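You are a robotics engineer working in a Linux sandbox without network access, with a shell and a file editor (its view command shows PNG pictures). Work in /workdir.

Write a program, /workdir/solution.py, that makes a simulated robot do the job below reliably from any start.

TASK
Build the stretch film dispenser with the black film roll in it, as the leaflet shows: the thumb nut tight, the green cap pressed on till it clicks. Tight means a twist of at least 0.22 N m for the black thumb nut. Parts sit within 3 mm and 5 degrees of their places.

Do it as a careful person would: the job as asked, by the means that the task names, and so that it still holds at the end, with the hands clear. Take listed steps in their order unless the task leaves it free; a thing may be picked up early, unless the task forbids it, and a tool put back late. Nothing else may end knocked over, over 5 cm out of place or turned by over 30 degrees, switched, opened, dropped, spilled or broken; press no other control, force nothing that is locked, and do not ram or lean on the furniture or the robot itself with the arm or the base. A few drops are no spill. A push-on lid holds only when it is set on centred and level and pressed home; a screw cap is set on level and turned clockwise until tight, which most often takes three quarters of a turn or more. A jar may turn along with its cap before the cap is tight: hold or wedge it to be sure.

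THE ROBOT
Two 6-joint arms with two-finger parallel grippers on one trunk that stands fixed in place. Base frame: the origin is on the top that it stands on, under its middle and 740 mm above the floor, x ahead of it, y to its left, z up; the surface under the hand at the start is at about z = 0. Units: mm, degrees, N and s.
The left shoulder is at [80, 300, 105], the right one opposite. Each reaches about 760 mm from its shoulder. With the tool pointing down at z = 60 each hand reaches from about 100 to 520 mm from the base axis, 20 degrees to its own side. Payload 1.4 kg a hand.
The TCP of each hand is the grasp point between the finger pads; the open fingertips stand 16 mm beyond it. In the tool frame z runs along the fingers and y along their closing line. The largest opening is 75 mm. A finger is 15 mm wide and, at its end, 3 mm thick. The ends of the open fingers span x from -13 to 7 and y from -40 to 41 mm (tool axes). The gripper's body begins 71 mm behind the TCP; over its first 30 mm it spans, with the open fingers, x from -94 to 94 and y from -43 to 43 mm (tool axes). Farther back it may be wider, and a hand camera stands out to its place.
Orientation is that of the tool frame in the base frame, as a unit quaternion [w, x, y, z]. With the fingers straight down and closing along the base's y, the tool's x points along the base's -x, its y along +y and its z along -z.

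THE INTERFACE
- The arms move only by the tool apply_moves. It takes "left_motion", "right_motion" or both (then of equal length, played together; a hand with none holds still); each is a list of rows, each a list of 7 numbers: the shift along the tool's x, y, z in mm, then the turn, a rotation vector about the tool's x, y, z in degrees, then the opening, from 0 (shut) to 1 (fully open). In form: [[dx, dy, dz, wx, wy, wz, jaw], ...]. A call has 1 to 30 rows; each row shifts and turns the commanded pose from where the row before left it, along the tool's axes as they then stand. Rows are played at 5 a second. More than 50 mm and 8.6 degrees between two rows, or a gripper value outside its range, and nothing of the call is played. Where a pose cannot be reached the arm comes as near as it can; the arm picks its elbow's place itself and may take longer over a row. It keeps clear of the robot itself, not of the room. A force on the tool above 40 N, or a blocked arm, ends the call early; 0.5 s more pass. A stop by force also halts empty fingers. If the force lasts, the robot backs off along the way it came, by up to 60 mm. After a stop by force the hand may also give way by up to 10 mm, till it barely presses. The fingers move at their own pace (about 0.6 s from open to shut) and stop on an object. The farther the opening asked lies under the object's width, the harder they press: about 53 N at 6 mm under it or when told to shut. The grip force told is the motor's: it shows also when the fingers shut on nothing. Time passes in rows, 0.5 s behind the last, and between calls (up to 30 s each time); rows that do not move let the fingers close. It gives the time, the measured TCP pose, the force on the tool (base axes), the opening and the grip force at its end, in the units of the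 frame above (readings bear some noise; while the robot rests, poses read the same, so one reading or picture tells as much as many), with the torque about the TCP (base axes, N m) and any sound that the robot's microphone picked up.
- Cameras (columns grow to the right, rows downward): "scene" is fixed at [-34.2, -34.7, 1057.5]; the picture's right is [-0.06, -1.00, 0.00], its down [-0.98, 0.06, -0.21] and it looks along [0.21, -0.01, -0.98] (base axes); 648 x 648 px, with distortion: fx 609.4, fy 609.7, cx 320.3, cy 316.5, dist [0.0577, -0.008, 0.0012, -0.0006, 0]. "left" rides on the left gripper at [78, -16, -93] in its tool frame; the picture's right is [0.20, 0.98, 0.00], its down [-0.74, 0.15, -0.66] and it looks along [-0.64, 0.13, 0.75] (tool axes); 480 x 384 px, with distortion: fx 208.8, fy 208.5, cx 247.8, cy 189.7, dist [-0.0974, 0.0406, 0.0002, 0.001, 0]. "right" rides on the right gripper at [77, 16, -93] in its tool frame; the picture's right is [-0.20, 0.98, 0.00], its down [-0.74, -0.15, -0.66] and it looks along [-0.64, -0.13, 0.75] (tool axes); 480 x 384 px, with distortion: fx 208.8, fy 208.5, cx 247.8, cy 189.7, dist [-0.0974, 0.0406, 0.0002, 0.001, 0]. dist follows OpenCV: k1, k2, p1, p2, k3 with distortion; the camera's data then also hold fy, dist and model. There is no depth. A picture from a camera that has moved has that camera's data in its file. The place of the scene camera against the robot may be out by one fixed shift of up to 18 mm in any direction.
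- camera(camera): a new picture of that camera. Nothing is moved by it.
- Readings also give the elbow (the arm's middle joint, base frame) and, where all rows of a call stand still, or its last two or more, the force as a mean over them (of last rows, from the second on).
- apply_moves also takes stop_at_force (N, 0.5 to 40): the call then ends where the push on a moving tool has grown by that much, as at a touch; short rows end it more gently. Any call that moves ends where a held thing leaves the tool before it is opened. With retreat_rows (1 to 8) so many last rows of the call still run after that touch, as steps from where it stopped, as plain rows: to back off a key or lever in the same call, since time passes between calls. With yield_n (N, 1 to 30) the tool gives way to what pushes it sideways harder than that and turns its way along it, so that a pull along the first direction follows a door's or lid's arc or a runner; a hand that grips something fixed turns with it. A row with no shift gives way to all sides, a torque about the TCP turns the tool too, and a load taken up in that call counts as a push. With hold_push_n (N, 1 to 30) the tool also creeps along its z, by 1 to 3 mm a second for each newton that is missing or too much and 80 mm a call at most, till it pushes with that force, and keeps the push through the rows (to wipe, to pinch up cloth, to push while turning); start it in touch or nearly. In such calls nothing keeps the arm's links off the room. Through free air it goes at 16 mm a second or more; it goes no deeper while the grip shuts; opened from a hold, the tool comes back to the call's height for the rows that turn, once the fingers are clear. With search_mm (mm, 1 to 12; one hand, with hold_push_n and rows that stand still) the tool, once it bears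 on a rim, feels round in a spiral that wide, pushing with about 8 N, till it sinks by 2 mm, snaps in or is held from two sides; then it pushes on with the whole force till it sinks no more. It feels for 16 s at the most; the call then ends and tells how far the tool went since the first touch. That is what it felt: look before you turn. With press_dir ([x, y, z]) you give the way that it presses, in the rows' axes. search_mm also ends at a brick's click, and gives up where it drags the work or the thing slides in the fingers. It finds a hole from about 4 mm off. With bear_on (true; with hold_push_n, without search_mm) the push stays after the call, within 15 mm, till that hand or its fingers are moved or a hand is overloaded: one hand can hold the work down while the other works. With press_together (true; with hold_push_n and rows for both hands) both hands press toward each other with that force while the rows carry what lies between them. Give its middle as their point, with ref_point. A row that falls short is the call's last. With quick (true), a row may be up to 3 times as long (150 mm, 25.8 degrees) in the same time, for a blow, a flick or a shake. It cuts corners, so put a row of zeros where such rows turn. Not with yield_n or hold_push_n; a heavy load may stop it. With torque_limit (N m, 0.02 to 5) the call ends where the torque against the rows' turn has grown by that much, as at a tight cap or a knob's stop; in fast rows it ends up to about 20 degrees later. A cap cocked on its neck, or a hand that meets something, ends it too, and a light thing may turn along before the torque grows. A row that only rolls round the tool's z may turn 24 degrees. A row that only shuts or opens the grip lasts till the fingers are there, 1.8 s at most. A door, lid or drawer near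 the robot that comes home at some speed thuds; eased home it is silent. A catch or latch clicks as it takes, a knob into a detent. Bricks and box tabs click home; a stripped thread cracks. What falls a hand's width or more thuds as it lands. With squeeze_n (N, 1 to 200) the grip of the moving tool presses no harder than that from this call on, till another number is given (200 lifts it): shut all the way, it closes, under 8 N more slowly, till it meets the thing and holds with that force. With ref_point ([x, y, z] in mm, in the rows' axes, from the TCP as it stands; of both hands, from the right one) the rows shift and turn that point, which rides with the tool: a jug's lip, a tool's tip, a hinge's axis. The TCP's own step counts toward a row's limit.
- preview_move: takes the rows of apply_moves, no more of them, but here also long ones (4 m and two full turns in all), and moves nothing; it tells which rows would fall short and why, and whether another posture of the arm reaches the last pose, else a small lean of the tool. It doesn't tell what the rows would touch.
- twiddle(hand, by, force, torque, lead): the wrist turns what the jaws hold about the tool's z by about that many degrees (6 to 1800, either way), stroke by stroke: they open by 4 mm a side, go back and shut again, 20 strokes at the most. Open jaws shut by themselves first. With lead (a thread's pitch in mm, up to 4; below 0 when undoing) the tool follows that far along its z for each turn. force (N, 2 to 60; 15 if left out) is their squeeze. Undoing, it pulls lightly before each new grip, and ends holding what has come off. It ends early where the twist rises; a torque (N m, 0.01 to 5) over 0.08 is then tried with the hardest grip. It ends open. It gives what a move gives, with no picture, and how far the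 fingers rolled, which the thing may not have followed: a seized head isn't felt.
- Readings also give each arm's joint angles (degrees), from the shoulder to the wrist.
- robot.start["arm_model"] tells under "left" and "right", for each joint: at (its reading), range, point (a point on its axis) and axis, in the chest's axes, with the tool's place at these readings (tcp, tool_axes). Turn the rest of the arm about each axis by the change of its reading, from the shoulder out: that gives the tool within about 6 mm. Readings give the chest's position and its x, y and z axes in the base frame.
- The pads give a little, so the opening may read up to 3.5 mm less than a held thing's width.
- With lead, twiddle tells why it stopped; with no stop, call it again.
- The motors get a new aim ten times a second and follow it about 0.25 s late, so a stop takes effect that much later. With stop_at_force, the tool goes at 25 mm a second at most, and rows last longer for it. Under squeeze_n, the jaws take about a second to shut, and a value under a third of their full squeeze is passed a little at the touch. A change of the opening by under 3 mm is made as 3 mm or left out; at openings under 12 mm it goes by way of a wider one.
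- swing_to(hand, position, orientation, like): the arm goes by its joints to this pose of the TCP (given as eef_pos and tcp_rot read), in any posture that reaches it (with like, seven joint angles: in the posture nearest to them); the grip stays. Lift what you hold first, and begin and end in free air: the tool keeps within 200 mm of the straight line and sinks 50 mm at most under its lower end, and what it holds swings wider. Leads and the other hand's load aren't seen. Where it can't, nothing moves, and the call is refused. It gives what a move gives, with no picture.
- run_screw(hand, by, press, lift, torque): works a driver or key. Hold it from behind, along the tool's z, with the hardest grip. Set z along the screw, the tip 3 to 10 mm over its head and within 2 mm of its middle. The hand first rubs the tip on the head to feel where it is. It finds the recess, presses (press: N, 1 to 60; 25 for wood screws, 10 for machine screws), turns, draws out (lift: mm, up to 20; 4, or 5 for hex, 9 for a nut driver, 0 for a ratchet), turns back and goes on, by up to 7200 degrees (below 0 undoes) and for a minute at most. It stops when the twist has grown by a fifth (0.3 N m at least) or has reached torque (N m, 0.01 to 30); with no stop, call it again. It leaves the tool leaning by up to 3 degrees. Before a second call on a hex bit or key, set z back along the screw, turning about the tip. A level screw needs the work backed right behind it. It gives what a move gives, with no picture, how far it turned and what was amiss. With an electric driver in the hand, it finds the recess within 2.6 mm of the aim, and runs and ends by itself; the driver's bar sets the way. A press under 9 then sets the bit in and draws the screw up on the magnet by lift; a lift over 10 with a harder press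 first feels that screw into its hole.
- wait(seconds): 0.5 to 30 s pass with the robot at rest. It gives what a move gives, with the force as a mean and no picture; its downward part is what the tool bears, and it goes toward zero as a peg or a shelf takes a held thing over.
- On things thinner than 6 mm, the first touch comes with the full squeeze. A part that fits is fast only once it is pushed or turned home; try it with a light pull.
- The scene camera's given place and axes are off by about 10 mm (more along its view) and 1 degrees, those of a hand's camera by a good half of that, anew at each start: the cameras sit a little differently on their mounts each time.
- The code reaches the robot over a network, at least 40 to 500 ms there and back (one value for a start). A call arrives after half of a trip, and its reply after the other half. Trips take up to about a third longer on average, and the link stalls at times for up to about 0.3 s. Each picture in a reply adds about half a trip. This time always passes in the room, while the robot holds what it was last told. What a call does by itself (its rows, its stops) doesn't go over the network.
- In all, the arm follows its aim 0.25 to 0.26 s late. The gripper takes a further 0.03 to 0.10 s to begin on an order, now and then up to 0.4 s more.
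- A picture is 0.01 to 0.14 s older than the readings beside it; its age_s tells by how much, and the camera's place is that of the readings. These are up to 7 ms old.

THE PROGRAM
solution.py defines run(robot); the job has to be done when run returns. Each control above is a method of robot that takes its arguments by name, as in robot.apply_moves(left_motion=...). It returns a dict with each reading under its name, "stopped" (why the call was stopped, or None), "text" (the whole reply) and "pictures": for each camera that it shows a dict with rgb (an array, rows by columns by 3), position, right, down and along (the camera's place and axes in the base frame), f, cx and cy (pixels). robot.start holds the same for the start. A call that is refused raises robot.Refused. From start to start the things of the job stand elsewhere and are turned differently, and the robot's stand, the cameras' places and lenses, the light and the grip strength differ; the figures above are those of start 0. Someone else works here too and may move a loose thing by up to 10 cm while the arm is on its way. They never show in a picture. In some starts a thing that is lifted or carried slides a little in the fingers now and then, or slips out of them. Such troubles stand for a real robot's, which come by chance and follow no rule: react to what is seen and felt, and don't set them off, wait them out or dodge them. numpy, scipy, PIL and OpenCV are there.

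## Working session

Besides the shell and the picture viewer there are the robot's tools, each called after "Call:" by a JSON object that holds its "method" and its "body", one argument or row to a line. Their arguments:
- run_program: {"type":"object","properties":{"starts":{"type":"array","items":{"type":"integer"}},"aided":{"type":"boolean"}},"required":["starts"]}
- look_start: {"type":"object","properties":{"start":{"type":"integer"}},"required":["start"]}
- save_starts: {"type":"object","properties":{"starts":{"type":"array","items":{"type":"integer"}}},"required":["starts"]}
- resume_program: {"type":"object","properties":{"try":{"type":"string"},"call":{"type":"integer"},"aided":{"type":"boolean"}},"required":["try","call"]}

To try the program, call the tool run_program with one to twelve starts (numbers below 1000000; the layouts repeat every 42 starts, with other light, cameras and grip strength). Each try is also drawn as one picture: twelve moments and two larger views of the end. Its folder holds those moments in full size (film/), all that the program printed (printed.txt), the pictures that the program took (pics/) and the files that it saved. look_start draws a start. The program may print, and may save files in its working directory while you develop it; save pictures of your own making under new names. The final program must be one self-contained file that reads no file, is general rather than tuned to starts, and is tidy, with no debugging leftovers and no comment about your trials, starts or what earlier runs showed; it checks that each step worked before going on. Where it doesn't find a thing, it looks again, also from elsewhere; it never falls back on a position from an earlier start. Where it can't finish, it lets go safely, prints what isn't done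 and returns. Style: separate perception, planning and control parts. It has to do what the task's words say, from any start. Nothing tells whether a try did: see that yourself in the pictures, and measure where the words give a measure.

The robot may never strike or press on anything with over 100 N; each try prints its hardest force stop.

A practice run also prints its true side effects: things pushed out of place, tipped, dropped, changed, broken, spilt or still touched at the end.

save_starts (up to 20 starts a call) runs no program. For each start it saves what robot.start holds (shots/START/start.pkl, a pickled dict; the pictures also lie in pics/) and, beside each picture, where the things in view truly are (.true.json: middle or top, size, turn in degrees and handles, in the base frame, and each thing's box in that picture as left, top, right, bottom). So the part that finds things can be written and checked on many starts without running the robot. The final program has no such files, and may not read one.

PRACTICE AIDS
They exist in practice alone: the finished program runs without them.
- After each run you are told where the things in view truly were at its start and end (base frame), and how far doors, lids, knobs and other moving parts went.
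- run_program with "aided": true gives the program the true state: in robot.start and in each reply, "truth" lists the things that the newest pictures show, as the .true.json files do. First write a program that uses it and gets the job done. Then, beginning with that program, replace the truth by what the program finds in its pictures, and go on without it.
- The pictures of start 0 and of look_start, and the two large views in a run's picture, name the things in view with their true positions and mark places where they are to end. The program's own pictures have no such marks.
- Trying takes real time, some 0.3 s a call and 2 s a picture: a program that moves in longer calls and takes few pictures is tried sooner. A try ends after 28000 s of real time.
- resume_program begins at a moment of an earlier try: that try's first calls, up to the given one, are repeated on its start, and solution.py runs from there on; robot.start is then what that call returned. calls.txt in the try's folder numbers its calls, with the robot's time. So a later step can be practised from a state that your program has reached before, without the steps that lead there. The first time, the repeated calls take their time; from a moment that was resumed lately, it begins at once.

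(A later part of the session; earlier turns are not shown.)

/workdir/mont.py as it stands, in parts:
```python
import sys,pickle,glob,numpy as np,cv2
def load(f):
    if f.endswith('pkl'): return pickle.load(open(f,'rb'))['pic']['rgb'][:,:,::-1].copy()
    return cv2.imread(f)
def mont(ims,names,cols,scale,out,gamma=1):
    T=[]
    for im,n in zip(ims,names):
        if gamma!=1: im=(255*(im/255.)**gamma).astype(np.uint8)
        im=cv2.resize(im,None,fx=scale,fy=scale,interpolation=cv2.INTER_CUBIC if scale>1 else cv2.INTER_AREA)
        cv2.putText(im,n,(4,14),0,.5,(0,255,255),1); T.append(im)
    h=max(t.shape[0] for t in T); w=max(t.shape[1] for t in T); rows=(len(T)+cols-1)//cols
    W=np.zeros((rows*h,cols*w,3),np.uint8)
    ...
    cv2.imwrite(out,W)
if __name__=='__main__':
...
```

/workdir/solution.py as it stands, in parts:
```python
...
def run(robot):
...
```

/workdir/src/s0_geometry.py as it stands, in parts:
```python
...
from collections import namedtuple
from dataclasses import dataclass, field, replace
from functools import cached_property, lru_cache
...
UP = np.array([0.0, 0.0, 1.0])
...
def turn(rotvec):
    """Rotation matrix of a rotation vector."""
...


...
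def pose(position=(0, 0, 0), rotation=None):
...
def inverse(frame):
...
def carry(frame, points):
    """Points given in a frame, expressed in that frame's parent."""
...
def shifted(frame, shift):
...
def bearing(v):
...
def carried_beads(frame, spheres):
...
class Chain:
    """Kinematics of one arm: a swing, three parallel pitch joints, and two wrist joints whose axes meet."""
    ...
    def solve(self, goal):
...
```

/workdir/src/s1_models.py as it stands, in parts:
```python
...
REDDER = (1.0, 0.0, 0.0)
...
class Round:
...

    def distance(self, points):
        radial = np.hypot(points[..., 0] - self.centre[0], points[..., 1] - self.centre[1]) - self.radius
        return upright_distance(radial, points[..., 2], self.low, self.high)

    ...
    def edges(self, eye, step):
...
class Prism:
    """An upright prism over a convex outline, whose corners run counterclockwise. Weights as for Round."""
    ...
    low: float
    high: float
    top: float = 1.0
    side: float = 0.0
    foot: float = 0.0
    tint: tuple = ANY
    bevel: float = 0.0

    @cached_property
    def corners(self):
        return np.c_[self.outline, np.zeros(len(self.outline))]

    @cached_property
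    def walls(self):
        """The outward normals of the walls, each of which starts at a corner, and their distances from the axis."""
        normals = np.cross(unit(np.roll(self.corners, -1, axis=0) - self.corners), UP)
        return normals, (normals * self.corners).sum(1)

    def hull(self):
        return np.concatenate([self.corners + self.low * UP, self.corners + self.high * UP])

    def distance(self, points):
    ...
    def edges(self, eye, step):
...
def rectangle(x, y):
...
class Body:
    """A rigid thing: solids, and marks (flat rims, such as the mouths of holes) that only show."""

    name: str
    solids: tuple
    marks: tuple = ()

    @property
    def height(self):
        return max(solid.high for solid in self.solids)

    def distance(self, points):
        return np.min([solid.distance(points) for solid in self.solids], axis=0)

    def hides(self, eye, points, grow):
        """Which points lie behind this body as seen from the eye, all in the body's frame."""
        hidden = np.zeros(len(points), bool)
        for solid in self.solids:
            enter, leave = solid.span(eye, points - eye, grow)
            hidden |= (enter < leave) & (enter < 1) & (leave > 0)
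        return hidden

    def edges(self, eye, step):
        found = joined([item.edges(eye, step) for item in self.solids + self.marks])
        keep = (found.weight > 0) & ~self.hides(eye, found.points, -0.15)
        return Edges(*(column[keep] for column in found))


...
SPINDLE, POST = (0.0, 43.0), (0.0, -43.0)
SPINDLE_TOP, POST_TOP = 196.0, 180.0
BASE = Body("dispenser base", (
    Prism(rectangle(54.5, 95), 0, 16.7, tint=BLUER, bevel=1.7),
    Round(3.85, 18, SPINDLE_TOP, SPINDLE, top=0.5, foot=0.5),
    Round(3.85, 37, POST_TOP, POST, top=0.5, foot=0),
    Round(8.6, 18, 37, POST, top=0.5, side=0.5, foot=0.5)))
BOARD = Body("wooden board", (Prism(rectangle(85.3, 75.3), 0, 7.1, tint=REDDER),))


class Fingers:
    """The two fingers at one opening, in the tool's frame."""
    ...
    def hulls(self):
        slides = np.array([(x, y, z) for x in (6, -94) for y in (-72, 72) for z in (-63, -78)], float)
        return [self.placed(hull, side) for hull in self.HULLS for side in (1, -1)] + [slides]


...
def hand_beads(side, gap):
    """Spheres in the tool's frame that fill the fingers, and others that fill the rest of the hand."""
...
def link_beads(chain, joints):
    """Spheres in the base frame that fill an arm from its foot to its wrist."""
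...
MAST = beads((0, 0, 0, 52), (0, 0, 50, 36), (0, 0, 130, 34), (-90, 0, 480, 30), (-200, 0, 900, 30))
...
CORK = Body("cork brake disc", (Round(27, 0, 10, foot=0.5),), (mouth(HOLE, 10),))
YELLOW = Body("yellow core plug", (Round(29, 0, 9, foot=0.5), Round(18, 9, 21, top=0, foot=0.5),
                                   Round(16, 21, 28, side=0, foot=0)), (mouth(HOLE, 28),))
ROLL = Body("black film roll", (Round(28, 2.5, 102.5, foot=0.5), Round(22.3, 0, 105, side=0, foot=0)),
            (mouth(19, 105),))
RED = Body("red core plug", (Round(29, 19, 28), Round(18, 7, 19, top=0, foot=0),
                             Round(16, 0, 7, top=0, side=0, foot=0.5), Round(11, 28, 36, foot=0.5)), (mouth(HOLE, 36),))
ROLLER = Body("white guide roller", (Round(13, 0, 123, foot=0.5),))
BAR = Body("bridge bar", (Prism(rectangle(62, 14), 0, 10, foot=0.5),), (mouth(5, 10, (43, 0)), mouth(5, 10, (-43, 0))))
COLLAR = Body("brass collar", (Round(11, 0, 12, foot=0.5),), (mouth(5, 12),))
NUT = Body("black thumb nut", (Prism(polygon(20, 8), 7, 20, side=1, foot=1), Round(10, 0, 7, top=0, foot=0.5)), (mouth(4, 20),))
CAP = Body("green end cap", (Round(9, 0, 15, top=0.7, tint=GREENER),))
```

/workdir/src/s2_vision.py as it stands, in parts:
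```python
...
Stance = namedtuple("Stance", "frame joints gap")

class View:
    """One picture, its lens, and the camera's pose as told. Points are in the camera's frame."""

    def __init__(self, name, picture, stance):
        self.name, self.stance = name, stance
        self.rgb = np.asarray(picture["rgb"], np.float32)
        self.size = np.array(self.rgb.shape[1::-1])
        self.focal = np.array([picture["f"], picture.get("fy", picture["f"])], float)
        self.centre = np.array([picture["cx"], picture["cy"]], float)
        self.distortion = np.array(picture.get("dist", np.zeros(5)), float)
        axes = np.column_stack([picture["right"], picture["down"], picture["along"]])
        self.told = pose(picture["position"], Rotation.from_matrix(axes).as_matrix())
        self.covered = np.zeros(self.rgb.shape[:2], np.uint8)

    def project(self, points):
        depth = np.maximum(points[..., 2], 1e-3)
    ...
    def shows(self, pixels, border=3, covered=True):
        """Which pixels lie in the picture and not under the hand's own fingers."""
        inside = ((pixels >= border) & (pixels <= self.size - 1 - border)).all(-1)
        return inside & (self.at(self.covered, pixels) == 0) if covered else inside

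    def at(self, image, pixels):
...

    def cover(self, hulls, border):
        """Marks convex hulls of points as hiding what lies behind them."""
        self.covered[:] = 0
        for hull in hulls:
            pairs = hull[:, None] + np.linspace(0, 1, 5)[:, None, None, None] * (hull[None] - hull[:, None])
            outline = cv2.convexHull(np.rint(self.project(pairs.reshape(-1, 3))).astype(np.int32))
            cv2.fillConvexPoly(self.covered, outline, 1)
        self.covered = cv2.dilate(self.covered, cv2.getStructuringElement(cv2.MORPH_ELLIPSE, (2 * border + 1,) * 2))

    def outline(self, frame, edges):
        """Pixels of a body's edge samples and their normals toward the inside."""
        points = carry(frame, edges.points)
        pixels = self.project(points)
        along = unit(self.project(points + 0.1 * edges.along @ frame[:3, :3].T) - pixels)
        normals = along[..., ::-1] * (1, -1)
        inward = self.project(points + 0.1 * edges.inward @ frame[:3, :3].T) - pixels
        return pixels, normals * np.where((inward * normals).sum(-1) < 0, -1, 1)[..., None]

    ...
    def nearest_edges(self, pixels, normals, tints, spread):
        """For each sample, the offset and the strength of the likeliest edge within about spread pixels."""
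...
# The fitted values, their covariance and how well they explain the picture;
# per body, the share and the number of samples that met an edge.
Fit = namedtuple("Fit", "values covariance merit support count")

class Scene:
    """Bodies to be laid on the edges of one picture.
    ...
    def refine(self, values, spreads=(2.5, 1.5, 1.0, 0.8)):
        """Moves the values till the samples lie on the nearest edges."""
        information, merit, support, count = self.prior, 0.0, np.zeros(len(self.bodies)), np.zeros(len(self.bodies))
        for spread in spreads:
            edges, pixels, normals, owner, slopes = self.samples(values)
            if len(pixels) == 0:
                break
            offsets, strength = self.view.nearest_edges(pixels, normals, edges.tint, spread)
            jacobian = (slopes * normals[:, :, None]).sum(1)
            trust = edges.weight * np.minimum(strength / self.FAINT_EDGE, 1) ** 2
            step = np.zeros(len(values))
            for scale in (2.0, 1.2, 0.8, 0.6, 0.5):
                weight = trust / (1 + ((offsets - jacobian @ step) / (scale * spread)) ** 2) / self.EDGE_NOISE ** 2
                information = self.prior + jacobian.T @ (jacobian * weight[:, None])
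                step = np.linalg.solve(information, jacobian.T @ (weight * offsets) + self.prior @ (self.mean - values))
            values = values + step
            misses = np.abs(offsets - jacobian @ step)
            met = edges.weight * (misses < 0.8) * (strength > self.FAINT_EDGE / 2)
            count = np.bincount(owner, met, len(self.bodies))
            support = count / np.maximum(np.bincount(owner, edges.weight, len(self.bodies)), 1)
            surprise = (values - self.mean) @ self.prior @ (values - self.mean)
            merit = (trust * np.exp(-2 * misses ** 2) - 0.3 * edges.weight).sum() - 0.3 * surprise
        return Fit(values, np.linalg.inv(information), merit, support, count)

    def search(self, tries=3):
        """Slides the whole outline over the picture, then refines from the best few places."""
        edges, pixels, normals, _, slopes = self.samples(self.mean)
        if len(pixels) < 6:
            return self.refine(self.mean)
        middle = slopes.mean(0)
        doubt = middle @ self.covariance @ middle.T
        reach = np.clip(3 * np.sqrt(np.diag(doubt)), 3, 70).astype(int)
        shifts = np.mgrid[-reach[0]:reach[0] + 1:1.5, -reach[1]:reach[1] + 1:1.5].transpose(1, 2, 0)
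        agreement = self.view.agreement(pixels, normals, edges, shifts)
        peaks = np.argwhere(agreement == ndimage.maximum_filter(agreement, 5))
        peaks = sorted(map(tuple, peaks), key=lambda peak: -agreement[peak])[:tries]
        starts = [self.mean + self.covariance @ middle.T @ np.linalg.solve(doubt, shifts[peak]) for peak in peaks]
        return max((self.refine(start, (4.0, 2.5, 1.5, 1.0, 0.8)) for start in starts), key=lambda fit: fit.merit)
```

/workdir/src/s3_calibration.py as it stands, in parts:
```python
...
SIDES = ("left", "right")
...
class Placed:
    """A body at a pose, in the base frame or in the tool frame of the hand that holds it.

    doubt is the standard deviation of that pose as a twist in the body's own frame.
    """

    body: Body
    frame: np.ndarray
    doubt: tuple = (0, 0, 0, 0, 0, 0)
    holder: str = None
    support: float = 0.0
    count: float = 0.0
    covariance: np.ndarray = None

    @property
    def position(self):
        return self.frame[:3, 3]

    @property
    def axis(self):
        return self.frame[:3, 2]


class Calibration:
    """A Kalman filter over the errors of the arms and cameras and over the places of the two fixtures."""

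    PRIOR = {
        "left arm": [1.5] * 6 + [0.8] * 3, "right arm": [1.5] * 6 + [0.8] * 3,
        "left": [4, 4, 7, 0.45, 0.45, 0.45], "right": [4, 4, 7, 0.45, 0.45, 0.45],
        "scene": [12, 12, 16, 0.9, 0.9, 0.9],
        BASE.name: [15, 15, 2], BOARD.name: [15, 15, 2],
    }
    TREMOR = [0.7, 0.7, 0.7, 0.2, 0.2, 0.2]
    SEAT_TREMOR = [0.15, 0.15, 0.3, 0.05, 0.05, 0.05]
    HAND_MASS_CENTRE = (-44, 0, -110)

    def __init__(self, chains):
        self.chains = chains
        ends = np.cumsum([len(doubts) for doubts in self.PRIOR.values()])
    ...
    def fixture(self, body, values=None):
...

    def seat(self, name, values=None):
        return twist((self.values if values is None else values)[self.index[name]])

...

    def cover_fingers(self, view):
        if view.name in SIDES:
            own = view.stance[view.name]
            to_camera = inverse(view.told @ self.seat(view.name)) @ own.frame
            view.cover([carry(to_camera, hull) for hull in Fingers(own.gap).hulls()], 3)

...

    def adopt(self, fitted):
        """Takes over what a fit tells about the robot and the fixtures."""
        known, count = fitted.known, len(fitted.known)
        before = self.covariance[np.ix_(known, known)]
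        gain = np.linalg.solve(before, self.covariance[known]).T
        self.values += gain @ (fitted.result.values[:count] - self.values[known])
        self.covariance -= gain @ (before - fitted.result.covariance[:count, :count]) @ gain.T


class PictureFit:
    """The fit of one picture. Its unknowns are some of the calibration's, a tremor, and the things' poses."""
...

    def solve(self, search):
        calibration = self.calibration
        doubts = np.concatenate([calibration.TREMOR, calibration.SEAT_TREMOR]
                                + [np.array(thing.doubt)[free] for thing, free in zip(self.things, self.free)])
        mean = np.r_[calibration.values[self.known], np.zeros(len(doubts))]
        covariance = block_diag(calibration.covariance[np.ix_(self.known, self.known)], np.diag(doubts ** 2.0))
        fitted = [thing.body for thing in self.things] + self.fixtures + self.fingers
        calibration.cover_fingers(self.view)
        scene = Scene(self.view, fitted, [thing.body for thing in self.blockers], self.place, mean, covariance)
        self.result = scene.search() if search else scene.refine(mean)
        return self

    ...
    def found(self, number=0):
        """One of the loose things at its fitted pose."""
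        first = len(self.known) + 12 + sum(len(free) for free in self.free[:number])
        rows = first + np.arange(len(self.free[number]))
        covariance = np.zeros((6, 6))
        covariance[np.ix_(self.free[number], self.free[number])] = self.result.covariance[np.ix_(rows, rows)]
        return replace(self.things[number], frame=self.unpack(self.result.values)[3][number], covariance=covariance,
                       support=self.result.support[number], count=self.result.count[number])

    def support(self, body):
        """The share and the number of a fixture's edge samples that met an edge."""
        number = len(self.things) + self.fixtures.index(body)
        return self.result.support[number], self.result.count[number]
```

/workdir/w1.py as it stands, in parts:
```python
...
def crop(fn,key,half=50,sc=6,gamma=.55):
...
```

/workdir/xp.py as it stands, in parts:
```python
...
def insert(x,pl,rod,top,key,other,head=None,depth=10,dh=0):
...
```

View /workdir/v/m.png

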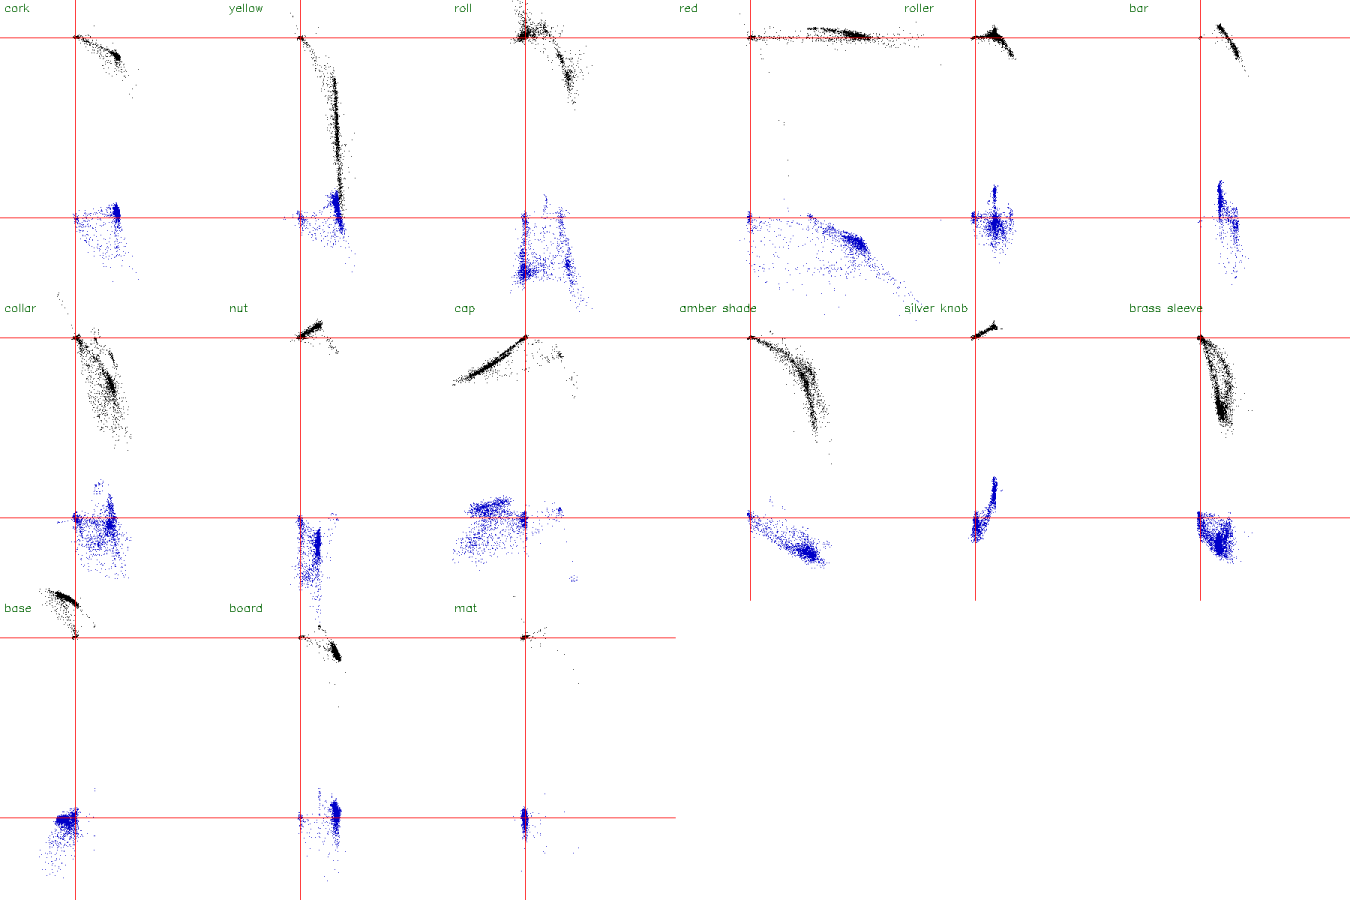

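```bash
cd /workdir; python3 - <<'E'
s=open('src/s1_models.py').read()
s=s.replace("for y in (-72, 72) for z in (-63, -78)]","for y in (-72, 72) for z in (-63, -110)]")
s=s.replace('''    def distance(self, points):
        return np.min([solid''','''    @cached_property
    def hull(self):
        return np.concatenate([solid.hull() for solid in self.solids])

    def distance(self, points):
        return np.min([solid''')
s=s.replace('''BOARD = Body("wooden board", (Prism(rectangle(85.3, 75.3), 0, 7.1, tint=REDDER),))''','''BOARD = Body("wooden board", (Prism(rectangle(85.3, 75.3), 0, 7.1, tint=REDDER),))
BASE_TOP, BOARD_TOP = 18.0, 8.0''')
s+='''
# A colour is a set of windows, each with a range for the logarithms of red to green, of blue to green
# and of the brightness, all taken relative to the mat's.
MAT = (((-0.08, 0.08), (-0.08, 0.08), (-0.85, 0.5)),)
BLUE = (((-0.6, 0.15), (0.26, 0.9), (-1.6, 0.8)),)
TAN = (((0.33, 0.65), (-0.4, -0.08), (-0.6, 0.8)),)
LEMON = (((0.28, 0.62), (-3.0, -0.42), (-0.5, 0.9)),)
BLACK = (((-0.25, 0.4), (-0.3, 0.4), (-4.0, -0.85)),)
SCARLET = (((0.62, 3.0), (-0.16, 0.25), (-3.0, 0.5)),)
WHITE = (((0.14, 0.36), (-0.07, 0.25), (-0.6, 1.6)),)
BRASS = (((0.15, 0.62), (-1.6, -0.32), (-1.5, 1.2)),)
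CHARCOAL = BLACK + (((0.1, 0.32), (0.05, 0.27), (-1.0, -0.2)),)
GREEN = (((-1.5, -0.17), (-1.0, -0.11), (-1.4, 0.9)),)


@dataclass(frozen=True)
class Part:
    """One part of the kit.

    seat: the place of its foot on the base. entry: the height at which it meets its rod.
    width, hold: how wide it is between the fingers, and how high up they take it.
    tilt: the best lean of the hand from its axis. drop: how far it may slide down by itself.
    reversible: both of its ends are alike. oblong: it has to point along the base's y.
    """

    body: Body
    colour: tuple
    seat: tuple
    entry: float
    width: float
    hold: float
    tilt: float
    drop: float
    reversible: bool = False
    oblong: bool = False

    @property
    def name(self):
        return self.body.name


PARTS = (
    Part(CORK, TAN, (*SPINDLE, 18), SPINDLE_TOP, width=54, hold=5, tilt=30, drop=165, reversible=True),
    Part(YELLOW, LEMON, (*SPINDLE, 28), SPINDLE_TOP, width=58, hold=5, tilt=30, drop=155),
    Part(ROLL, BLACK, (*SPINDLE, 38), SPINDLE_TOP, width=56, hold=85, tilt=38, drop=12, reversible=True),
    Part(RED, SCARLET, (*SPINDLE, 125), SPINDLE_TOP, width=58, hold=24, tilt=32, drop=20),
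    Part(ROLLER, WHITE, (*POST, 38), POST_TOP, width=26, hold=72, tilt=35, drop=60, reversible=True),
    Part(BAR, WHITE, (0, 0, 161), SPINDLE_TOP, width=28, hold=6, tilt=32, drop=8, reversible=True, oblong=True),
    Part(COLLAR, BRASS, (*SPINDLE, 171), SPINDLE_TOP, width=22, hold=6, tilt=30, drop=12, reversible=True),
    Part(NUT, CHARCOAL, (*SPINDLE, 183), SPINDLE_TOP, width=40, hold=13, tilt=28, drop=8),
    Part(CAP, GREEN, (*POST, 172), POST_TOP, width=18, hold=8, tilt=25, drop=4),
)
'''
open('src/s1_models.py','w').write(s)

s=open('src/s2_vision.py').read()
a=s.index('    def cover(self'); b=s.index('    def outline(')
s=s[:a]+'''    def silhouette(self, hulls=(), spheres=(), border=0):
        """A mask of convex hulls of points and of spheres, grown by some pixels."""
        mask = np.zeros_like(self.covered)
        for hull in hulls:
            points = np.linspace(hull[:, None], hull[None], 4).reshape(-1, 3)
            points = points[points[:, 2] > 5]
            if len(points):
                cv2.fillConvexPoly(mask, cv2.convexHull(np.rint(self.project(points)).astype(np.int32)), 1)
        for *centre, radius in spheres:
            if centre[2] > radius + 50:
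                pixel = self.project(np.array(centre)).astype(int).tolist()
                cv2.circle(mask, pixel, int(radius / centre[2] * self.focal[0]), 1, -1)
        return grown(mask, border)

    @cached_property
    def tones(self):
        red, green, blue = np.moveaxis(np.log(cv2.GaussianBlur(self.rgb, (0, 0), 0.7) + 8), -1, 0)
        return np.dstack([red - green, blue - green, green])

    def likeness(self, colour):
        """For each pixel, from 0 to 1, how well it has a colour."""
        if colour not in self.painted:
            tones, softness = self.tones - self.mat, np.float32([0.06, 0.06, 0.2])
            inside = [np.minimum(tones - window[:, 0], window[:, 1] - tones) / softness for window in np.float32(colour)]
            self.painted[colour] = np.clip(np.min(inside, axis=-1).max(0) + 0.5, 0, 1)
        return self.painted[colour]

    def sketch(self):
        """A copy that shows nothing but where the colours of the board and of the base are."""
        sketch = copy(self)
        sketch.rgb = 40 + 120 * np.dstack([self.likeness(TAN), 0 * self.covered, self.likeness(BLUE)])
        return sketch

'''+s[b:]
s=s.replace('''        self.covered = np.zeros(self.rgb.shape[:2], np.uint8)
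''','''        self.covered = np.zeros(self.rgb.shape[:2], np.uint8)
        self.mat, self.painted = None, {}
''')
s=s.replace('''class View:''','''def grown(mask, border):
    return cv2.dilate(mask, cv2.getStructuringElement(cv2.MORPH_ELLIPSE, (2 * border + 1,) * 2))


class View:''')
s=s.replace("not under the hand's own fingers","not behind the robot")
s=s.replace('''    def search(self, tries=3):''','''    def search(self, spreads=(4.0, 2.5, 1.5, 1.0, 0.8), tries=3):''').replace("self.refine(start, (4.0, 2.5, 1.5, 1.0, 0.8))","self.refine(start, spreads)")
open('src/s2_vision.py','w').write(s)
s=open('src/s0_geometry.py').read()
s=s.replace("from dataclasses","from copy import copy\nfrom dataclasses")
open('src/s0_geometry.py','w').write(s)

s=open('src/s3_calibration.py').read()
a=s.index('    def cover_fingers('); b=s.index('    def adopt(')
s=s[:a]+'''    def cover(self, view, depth=np.inf):
        """Marks where the robot hides things in a picture. Of another hand, fingers beyond a depth hide nothing."""
        world, hulls, spheres = inverse(self.camera(view)), [], [MAST]
        for side, stance in view.stance.items():
            tool = self.tool(side, view.stance)
            fingers = [carry(world @ tool, hull) for hull in Fingers(stance.gap).hulls()]
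            spheres.append(link_beads(self.chains[side], stance.joints))
            if side != view.name:
                fingers = [hull for hull in fingers if 60 < hull[:, 2].mean() < depth]
                spheres.append(carried_beads(tool, hand_beads(side, round(stance.gap))[1]))
            hulls += fingers
        view.covered = view.silhouette(hulls, carried_beads(world, np.concatenate(spheres) + (0, 0, 0, 8)), 3)

    def fit(self, view, things=(), blockers=(), fixtures=None, fingers=False):
        """Sets up the fit of fixtures, fingers and loose things to one picture."""
        fixtures = list(self.fixtures if fixtures is None else fixtures)
        return PictureFit(self, view, list(things), list(blockers), fixtures, fingers)

'''+s[b:]
a=s.index('    def solve(self, search)'); b=s.index('    @property\n    def camera(self):')
s=s[:a]+'''    def scene(self, view):
        calibration = self.calibration
        doubts = np.concatenate([calibration.TREMOR, calibration.SEAT_TREMOR]
                                + [np.array(thing.doubt)[free] for thing, free in zip(self.things, self.free)])
        mean = np.r_[calibration.values[self.known], np.zeros(len(doubts))]
        covariance = block_diag(calibration.covariance[np.ix_(self.known, self.known)], np.diag(doubts ** 2.0))
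        fitted = [thing.body for thing in self.things] + self.fixtures + self.fingers
        return Scene(view, fitted, [thing.body for thing in self.blockers], self.place, mean, covariance)

    def search(self):
        self.result = self.scene(self.view).search()
        return self

    def refine(self):
        scene = self.scene(self.view)
        self.result = scene.refine(scene.mean)
        return self

    def search_by_colour(self):
        """Lays the fixtures on their colours first, which works from far off, and then on their edges."""
        rough = self.scene(self.view.sketch()).search((12.0, 8.0, 5.0, 3.0, 2.0), tries=2)
        self.result = self.scene(self.view).refine(rough.values, (3.0, 2.0, 1.5, 1.0, 0.8))
        return self

'''+s[b:]
open('src/s3_calibration.py','w').write(s)
E
cat > src/s4_search.py <<'E'
from s3_calibration import *  # BUILD: drop

# ======================================================================================
# Perception: finding things on the bench
# ======================================================================================


def resting(body, lean=0.0, heading=0.0, ground=0.0):
    """The pose of a body that lies on the ground with its middle over the origin and its axis leaned."""
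    rotation = turn(heading * UP) @ turn([0, lean, 0])
    middle = rotation[:, 2] * body.height / 2
    return pose((-middle[0], -middle[1], ground - (body.hull @ rotation[2]).min()), rotation)


class Chart:
    """The bench from above: the colours of several pictures, laid on level planes."""

    CELL = 3.0
    CELLS = np.mgrid[-30:630:CELL, -600:600:CELL].transpose(1, 2, 0)

    def __init__(self, calibration, views, screens=()):
        """screens are known things: what lies behind them in a picture counts as not seen."""
        self.views, self.cameras, self.open, self.planes = views, [], [], {}
        for view in views:
            calibration.cover(view)
            camera = calibration.camera(view)
            hulls = [hull for thing in screens for hull in thing.hulls(camera)]
            self.cameras.append(camera)
            self.open.append(np.float32((view.covered | view.silhouette(hulls, border=5)) == 0))

    def share(self, colour, height):
        """For each cell of a plane, the share of the pictures that show a colour there, and their weight."""
        if (colour, height) not in self.planes:
            size = self.CELLS.shape[1::-1]
            coarse = cv2.resize(self.CELLS, None, fx=0.25, fy=0.25, interpolation=cv2.INTER_AREA)
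            coarse = np.dstack([coarse, np.full(coarse.shape[:2], height)])
            total = weight = 0
            for view, camera, shown in zip(self.views, self.cameras, self.open):
                points = carry(inverse(camera), coarse)
                distance = np.linalg.norm(points, axis=-1)
                worth = np.maximum(camera[2, 3] - height, 0) / distance * (points[..., 2] > 0.4 * distance)
                worth *= np.minimum(2 * view.focal[0] / distance, 1.2) ** 2
                pixels = cv2.resize(np.float32(view.project(points)), size)
                worth = cv2.resize(np.float32(worth), size) * cv2.remap(shown, pixels, None, cv2.INTER_LINEAR)
                total = total + worth * cv2.remap(view.likeness(colour), pixels, None, cv2.INTER_LINEAR)
                weight = weight + worth
            self.planes[colour, height] = total / (weight + 0.02), weight
        return self.planes[colour, height]

    def response(self, body, frame, colour):
        """For each cell, how well a body with this pose about it explains a colour: inside it, and none around it."""
        heights = carry(frame, body.hull)[:, 2]
        reach = int(np.abs(carry(frame, body.hull)[:, :2]).max() / self.CELL) + 6
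        offsets = self.CELL * np.mgrid[-reach:reach + 1, -reach:reach + 1].transpose(1, 2, 0)
        scores = []
        for level in (0.7,) if np.ptp(heights) < 30 else (0.2, 0.55, 0.85):
            height = heights.min() + level * np.ptp(heights)
            points = np.dstack([offsets, np.full(offsets.shape[:2], height)])
            inside = body.distance(carry(inverse(frame), points)) < 0
            away = self.CELL * ndimage.distance_transform_edt(~inside)
            share, weight = self.share(colour, 3 * round(height / 3))
            seen = np.minimum(weight * 10, 1)
            means = []
            for kernel in (inside, (away > 4) & (away < 14)):
                kernel = np.float32(kernel / kernel.sum())
                means.append(cv2.filter2D(share * seen, -1, kernel) / np.maximum(cv2.filter2D(seen, -1, kernel), 0.6))
            scores.append(means[0] - 0.8 * means[1])
        return np.mean(scores, axis=0)

    def find(self, body, colour, rests):
        """The best score and pose of a body. rests are poses, each with a mask of the cells where it can be."""
        best = (0.0, None)
        for frame, allowed in rests:
            if allowed.any():
                response = self.response(body, frame, colour) * allowed
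                cell = np.unravel_index(response.argmax(), response.shape)
                if response[cell] > best[0]:
                    best = (float(response[cell]), shifted(frame, (*self.CELLS[cell], 0)))
        return best

    @classmethod
    def aside(cls, thing):
        """For each cell, how far it lies outside the outline of a thing."""
        outline = cv2.convexHull(np.float32(carry(thing.frame, thing.body.hull)[:, :2]))[:, 0]
        return Prism(outline, -1e6, 1e6).distance(np.dstack([cls.CELLS, np.zeros(cls.CELLS.shape[:2])]))

    def clutter(self):
        """Points that fill all that stands on the bench and is neither mat nor one of the screens."""
        standing, points = np.ones(self.CELLS.shape[:2], bool), []
        for height in range(6, 160, 12):
            share, weight = self.share(MAT, height)
            standing = ndimage.binary_opening(standing & (share < 0.3) & (weight > 0.15), np.ones((3, 3)))
            cells = self.CELLS[::2, ::2][standing[::2, ::2]]
            points.append(np.c_[cells, np.full(len(cells), height)])
        return np.concatenate(points)


class Bench:
    """What is known of the bench: the fixtures, the loose parts, the mounted parts and the clutter."""

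    FAINT = 0.2

    def __init__(self, calibration):
        self.calibration = calibration
        self.mats = {}
        self.loose, self.mounted = {}, {}
        self.clutter = np.empty((0, 3))
        feet = np.array([np.linalg.norm(Chart.CELLS - chain.foot[:2], axis=-1) for chain in calibration.chains.values()])
        self.in_reach = (feet.min(0) < 600) & (feet.min(0) > 75) & (np.linalg.norm(Chart.CELLS, axis=-1) > 60)

    @property
    def base(self):
        return self.calibration.fixture(BASE)

    def fixtures(self):
        return [Placed(body, self.calibration.fixture(body)) for body in self.calibration.fixtures]

    def stack(self):
        return [Placed(part.body, self.base @ frame) for part, frame in self.mounted.items()]

    def others(self, part=None):
        return self.stack() + [thing for other, thing in self.loose.items() if other is not part]

    def learn_mat(self, views):
        """Takes each camera's colour for the mat from what it shows most on the bench."""
        cells = Chart.CELLS[40:170:4, 80:320:4].reshape(-1, 2)
        samples = {view.name: [] for view in views}
        for view in views:
            self.calibration.cover(view)
            points = carry(inverse(self.calibration.camera(view)), np.c_[cells, np.zeros(len(cells))])
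            pixels = view.project(points)
            samples[view.name].append(view.at(view.tones, pixels[view.shows(pixels) & (points[:, 2] > 0)]))
        for name, tones in samples.items():
            tones = np.concatenate(tones)
            for reach in (0.3, 0.1, 0.05):
                tones = tones[np.linalg.norm((tones - np.median(tones, axis=0))[:, :2], axis=1) < reach]
            self.mats[name] = np.median(tones, axis=0)
        for view in views:
            view.mat = self.mats[view.name]

    def find_fixture(self, body, colour, chart):
        plate = Body(body.name, body.solids[:1])
        score, frame = chart.find(plate, colour, [(resting(plate, 0, yaw), self.in_reach) for yaw in range(-90, 90, 6)])
        if score > self.FAINT:
            self.calibration.set_fixture(body, frame)
        return score > self.FAINT

    def find_fixtures(self, views):
        """Finds the base and the board, and calibrates the arms and the cameras on them."""
        chart = Chart(self.calibration, views)
        self.find_fixture(BOARD, TAN, chart)
        if not self.find_fixture(BASE, BLUE, chart):
            return False
        trials = []
        for yaw in (0, 180):
            trial = self.calibration.twin()
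            trial.set_fixture(BASE, self.base @ resting(BASE, 0, yaw))
            trials.append((trial.calibrate(views, self.others()), yaw, trial))
        vars(self.calibration).update(vars(max(trials)[2]))
        return max(trials)[0] > 0

    def rests(self, part, allowed):
        """The poses in which a part may rest, each with the cells where that can be."""
        on = {thing.body: Chart.aside(thing) < 0 for thing in self.fixtures()}
        board = on.get(BOARD, np.zeros_like(allowed))
        if part.colour == TAN:
            allowed = allowed & ~ndimage.binary_dilation(board, iterations=3)
        grounds = [(0, ~board & ~on[BASE]), (BOARD_TOP, board), (BASE_TOP, on[BASE] | board & part.oblong)]
        turns = [(0, yaw) for yaw in range(0, 180, 10 if part.oblong else 180)]
        if part.body.height > part.width * 1.5:
            turns += [(90, yaw) for yaw in range(0, 180, 15)]
        return [(resting(part.body, *angles, ground), allowed & cells) for ground, cells in grounds for angles in turns]

    def spot(self, part, chart, allowed):
        """A part's rough pose by its colour, away from the other parts, or None."""
        for other in self.others(part):
            allowed = allowed & (Chart.aside(other) > 3)
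        score, frame = chart.find(part.body, part.colour, self.rests(part, allowed & self.in_reach))
        return Placed(part.body, frame, support=score) if score > self.FAINT else None

    def find_parts(self, views):
        """Finds all parts that are not mounted, the large ones first, and then the clutter."""
        chart = Chart(self.calibration, views, self.stack())
        self.loose = {}
        for part in sorted(PARTS, key=lambda part: -part.width * part.body.height):
            found = None if part in self.mounted else self.spot(part, chart, self.in_reach)
            if found:
                self.loose[part] = found
        self.clutter = Chart(self.calibration, views, self.fixtures() + self.others()).clutter()
E
python3 - <<'E'
s=open('/workdir/src/s3_calibration.py').read()
s=s.replace('''        return self.frame[:3, 2]

''','''        return self.frame[:3, 2]

    def hulls(self, camera):
        return [carry(inverse(camera) @ self.frame, solid.hull()) for solid in self.body.solids]

''',1)
s=s.replace('''    def seat(self, name''','''    def set_fixture(self, body, frame):
        """Starts a fixture's estimate afresh."""
        rows = self.index[body.name]
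        self.fixtures[body] = frame
        self.values[rows] = self.covariance[rows] = self.covariance[:, rows] = 0
        self.covariance[rows, rows] = np.square(self.PRIOR[body.name])

    def twin(self):
        twin = copy(self)
        twin.values, twin.covariance, twin.fixtures = self.values.copy(), self.covariance.copy(), dict(self.fixtures)
        return twin

    def seat(self, name''')
s=s.replace('''    def adopt(self, fitted):''','''    def calibrate(self, views, blockers):
        """Learns from pictures of the fixtures, the most telling first, and tells how well it explains them."""
        def plain(view):
            return (view.likeness(BLUE) + view.likeness(TAN)).sum() / view.focal[0] ** 2

        merit, pending = 0.0, sorted(views, key=lambda view: (view.name in SIDES, -plain(view)))
        for least in (0.7, 0.55):
            for view in list(pending):
                self.cover(view)
                fit = self.fit(view, blockers=blockers, fingers=view.name in SIDES).search_by_colour()
                share, count = fit.support(*fit.fixtures)
                if share > least and count > 30:
                    self.adopt(fit)
                    pending.remove(view)
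                    merit += fit.result.merit
        return merit

    def adopt(self, fitted):''')
a=s.index('    def support(self, body)')
s=s[:a]+'''    def support(self, *fixtures):
        """The share and the number of some fixtures' edge samples that met an edge."""
        rows = [len(self.things) + self.fixtures.index(body) for body in fixtures]
        met = self.result.met[rows].sum()
        return met / max(self.result.count[rows].sum(), 1), met
'''
s=s.replace('''                       support=self.result.support[number], count=self.result.count[number])''','''                       support=self.result.met[number] / max(self.result.count[number], 8))''').replace("    count: float = 0.0\n","")
s=s.replace("BASE.name: [15, 15, 2], BOARD.name: [15, 15, 2]","BASE.name: [15, 15, 4], BOARD.name: [15, 15, 4]")
open('/workdir/src/s3_calibration.py','w').write(s)
s=open('/workdir/src/s2_vision.py').read()
s=s.replace('''# per body, the share and the number of samples that met an edge.
Fit = namedtuple("Fit", "values covariance merit support count")''','''# per body, the number of samples that met an edge, and of all its visible samples.
Fit = namedtuple("Fit", "values covariance merit met count")''')
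s=s.replace("information, merit, support, count = self.prior","information, merit, met, count = self.prior")
s=s.replace('''            met = edges.weight * (misses < 0.8) * (strength > self.FAINT_EDGE / 2)
            count = np.bincount(owner, met, len(self.bodies))
            support = count / np.maximum(np.bincount(owner, edges.weight, len(self.bodies)), 1)
''','''            met = np.bincount(owner, edges.weight * (misses < 0.8) * (strength > self.FAINT_EDGE / 2), len(self.bodies))
            count = np.bincount(owner, edges.weight, len(self.bodies))
''').replace("merit, support, count)","merit, met, count)")
open('/workdir/src/s2_vision.py','w').write(s)
E
cat > dev.py <<'E'
# helpers for offline work
import sys,pickle,glob,json,time,os; sys.path.insert(0,'/workdir/src'); sys.path.insert(0,'/workdir')
for _m in sorted(glob.glob('/workdir/src/s*.py')): exec('from %s import *'%os.path.basename(_m)[:-3])
from mont import mont
np.set_printoptions(suppress=True,linewidth=200,precision=2)
KEY=dict(zip('cork yellow roll red roller bar collar nut cap'.split(),PARTS)); SHORT={p.name:k for k,p in KEY.items()}
def quat(q): return Rotation.from_quat([q[1],q[2],q[3],q[0]]).as_matrix()
def stance_of(r): return {s:Stance(pose(r[s+'_eef_pos'],quat(r[s+'_tcp_rot'])),np.array(r[s+'_joint angles'])[Chain.JOINTS],r[s+'_finger_gap']) for s in SIDES}
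def load(fn):
    d=pickle.load(open(fn,'rb')); return View(d['cam'],d['pic'],{k:Stance(*v) for k,v in d['stance'].items()}),d
def draw(f,sc=2,gamma=.7,crop=None):
    v=f.view; im=cv2.resize((255*(v.rgb[:,:,::-1]/255)**gamma).astype(np.uint8),None,fx=sc,fy=sc,interpolation=cv2.INTER_CUBIC)
    e,px,n,own,_=f.scene(v).samples(f.result.values)
    if len(px):
        off,st=v.nearest_edges(px,n,e.tint,.8)
        for p,o,s in zip(px,off,st): cv2.circle(im,tuple(((p+.5)*sc-.5).round().astype(int)),1,(0,255,255) if abs(o)<.8 and s>.22 else (255,0,255),-1)
    return im if crop is None else im[crop[1]*sc:crop[3]*sc,crop[0]*sc:crop[2]*sc]
E
cat > a4.py <<'E'
from dev import *
import s3_calibration
def go(run):
    t0=time.time(); st=pickle.load(open(run+'/start.pkl','rb')); C=Calibration({k:Chain(st,k) for k in SIDES}); D=[load(f) for f in sorted(glob.glob(run+'/d/*.pkl'))]; T={t['name']:t for v,d in D for t in d['truth']}; V=[v for v,d in D]
    r=T['white guide roller']['centre']; b=np.array([r[0]-83,r[1]+260,0])
    for k in SIDES: C.adopt(C.fit(View(k,st['pictures'][k],stance_of(st)),fingers=True).search())
    B=Bench(C); B.learn_mat(V); log=[]; oc=Calibration.calibrate
    def cal(s,*a): m=oc(s,*a); log.append(int(m)); return m
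    Calibration.calibrate=cal; B.find_fixtures(V); Calibration.calibrate=oc; t1=time.time(); B.find_parts(V)
    n=0
    for v in V:
        C.cover(v); f=C.fit(v).refine(); s,c=f.support(*f.fixtures); n+=(s<.55 and c/max(s,.01)>50)
    out=f'{run[5:]} {log} bad{n} base {(B.base[:2,3]-b[:2]).round()} {bearing(B.base[:,0]):.0f} t{t1-t0:.0f}+{time.time()-t1:.0f} '
    for k,p in KEY.items():
        q=B.loose.get(p); out+=k+(' -- ' if q is None else ' %.0f/%.0f '%(100*q.support,np.linalg.norm(carry(q.frame,(0,0,p.body.height/2))-T[p.name]['centre'])))
    print(out,flush=True); pickle.dump((C.values,C.covariance,C.fixtures,B.loose,B.clutter,B.mats),open(run+'/bench.pkl','wb'))
from multiprocessing import Pool
if __name__=='__main__': Pool(2).map(go,sorted(sum([glob.glob(a) for a in sys.argv[1:]],[])),1)
E
export OMP_NUM_THREADS=1 OPENBLAS_NUM_THREADS=1; time python3 a4.py 'runs/031_*'
```

```text
031_start0 [1385, 1287] bad0 base [-0.  1.] -0 t9+12 cork 87/1 yellow 55/5 roll 31/25 red 46/14 roller 79/90 bar 67/255 collar 69/721 nut 87/2 cap 81/4 
031_start10 [1290, 1199] bad0 base [2. 6.] 1 t12+12 cork 87/12 yellow 55/9 roll 54/714 red 45/25 roller 79/86 bar 64/297 collar 78/9 nut 77/11 cap 93/5 
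031_start17 [1329, 1234] bad0 base [5. 1.] -0 t16+12 cork 85/13 yellow 57/10 roll 45/28 red 53/6 roller 76/82 bar 63/243 collar 81/7 nut 84/3 cap 85/3 
031_start14 [924, 1093] bad0 base [3. 3.] 180 t19+13 cork 94/6 yellow 54/11 roll 40/274 red 53/7 roller 75/82 bar 65/242 collar 78/4 nut 77/0 cap 76/12 
031_start21 [1349, 1204] bad1 base [8. 3.] 0 t16+12 cork 67/10 yellow 43/20 roll 45/30 red 54/10 roller 83/83 bar 65/295 collar 86/9 nut 88/8 cap 54/10 
031_start26 [1255, 1146] bad0 base [14.  0.] -0 t15+12 cork 89/12 yellow 58/22 roll 41/374 red 52/16 roller 81/76 bar 68/251 collar 70/14 nut 83/13 cap 95/13 
031_start31 [1187, 1081] bad0 base [-3.  0.] 0 t14+12 cork 90/3 yellow 61/2 roll 40/27 red 53/3 roller 79/91 bar 77/228 collar 76/2 nut 84/4 cap 79/2 
031_start33 [1301, 1207] bad0 base [-5.  4.] 1 t14+12 cork 93/6 yellow 53/1 roll 45/26 red 53/6 roller 78/88 bar 64/261 collar 77/6 nut 78/6 cap 83/6 
031_start38 [1380, 1283] bad0 base [ 4. -3.] -0 t13+12 cork 91/8 yellow 61/17 roll 53/27 red 51/3 roller 79/89 bar 72/300 collar 77/4 nut 88/6 cap 91/5 
031_start7 [1370, 1282] bad0 base [-0.  1.] 0 t13+12 cork 90/3 yellow 51/9 roll 50/26 red 50/13 roller 88/484 bar 86/2 collar 79/4 nut 85/1 cap 89/3 
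real	2m12.948s
user	4m11.434s
sys	0m1.898s
```

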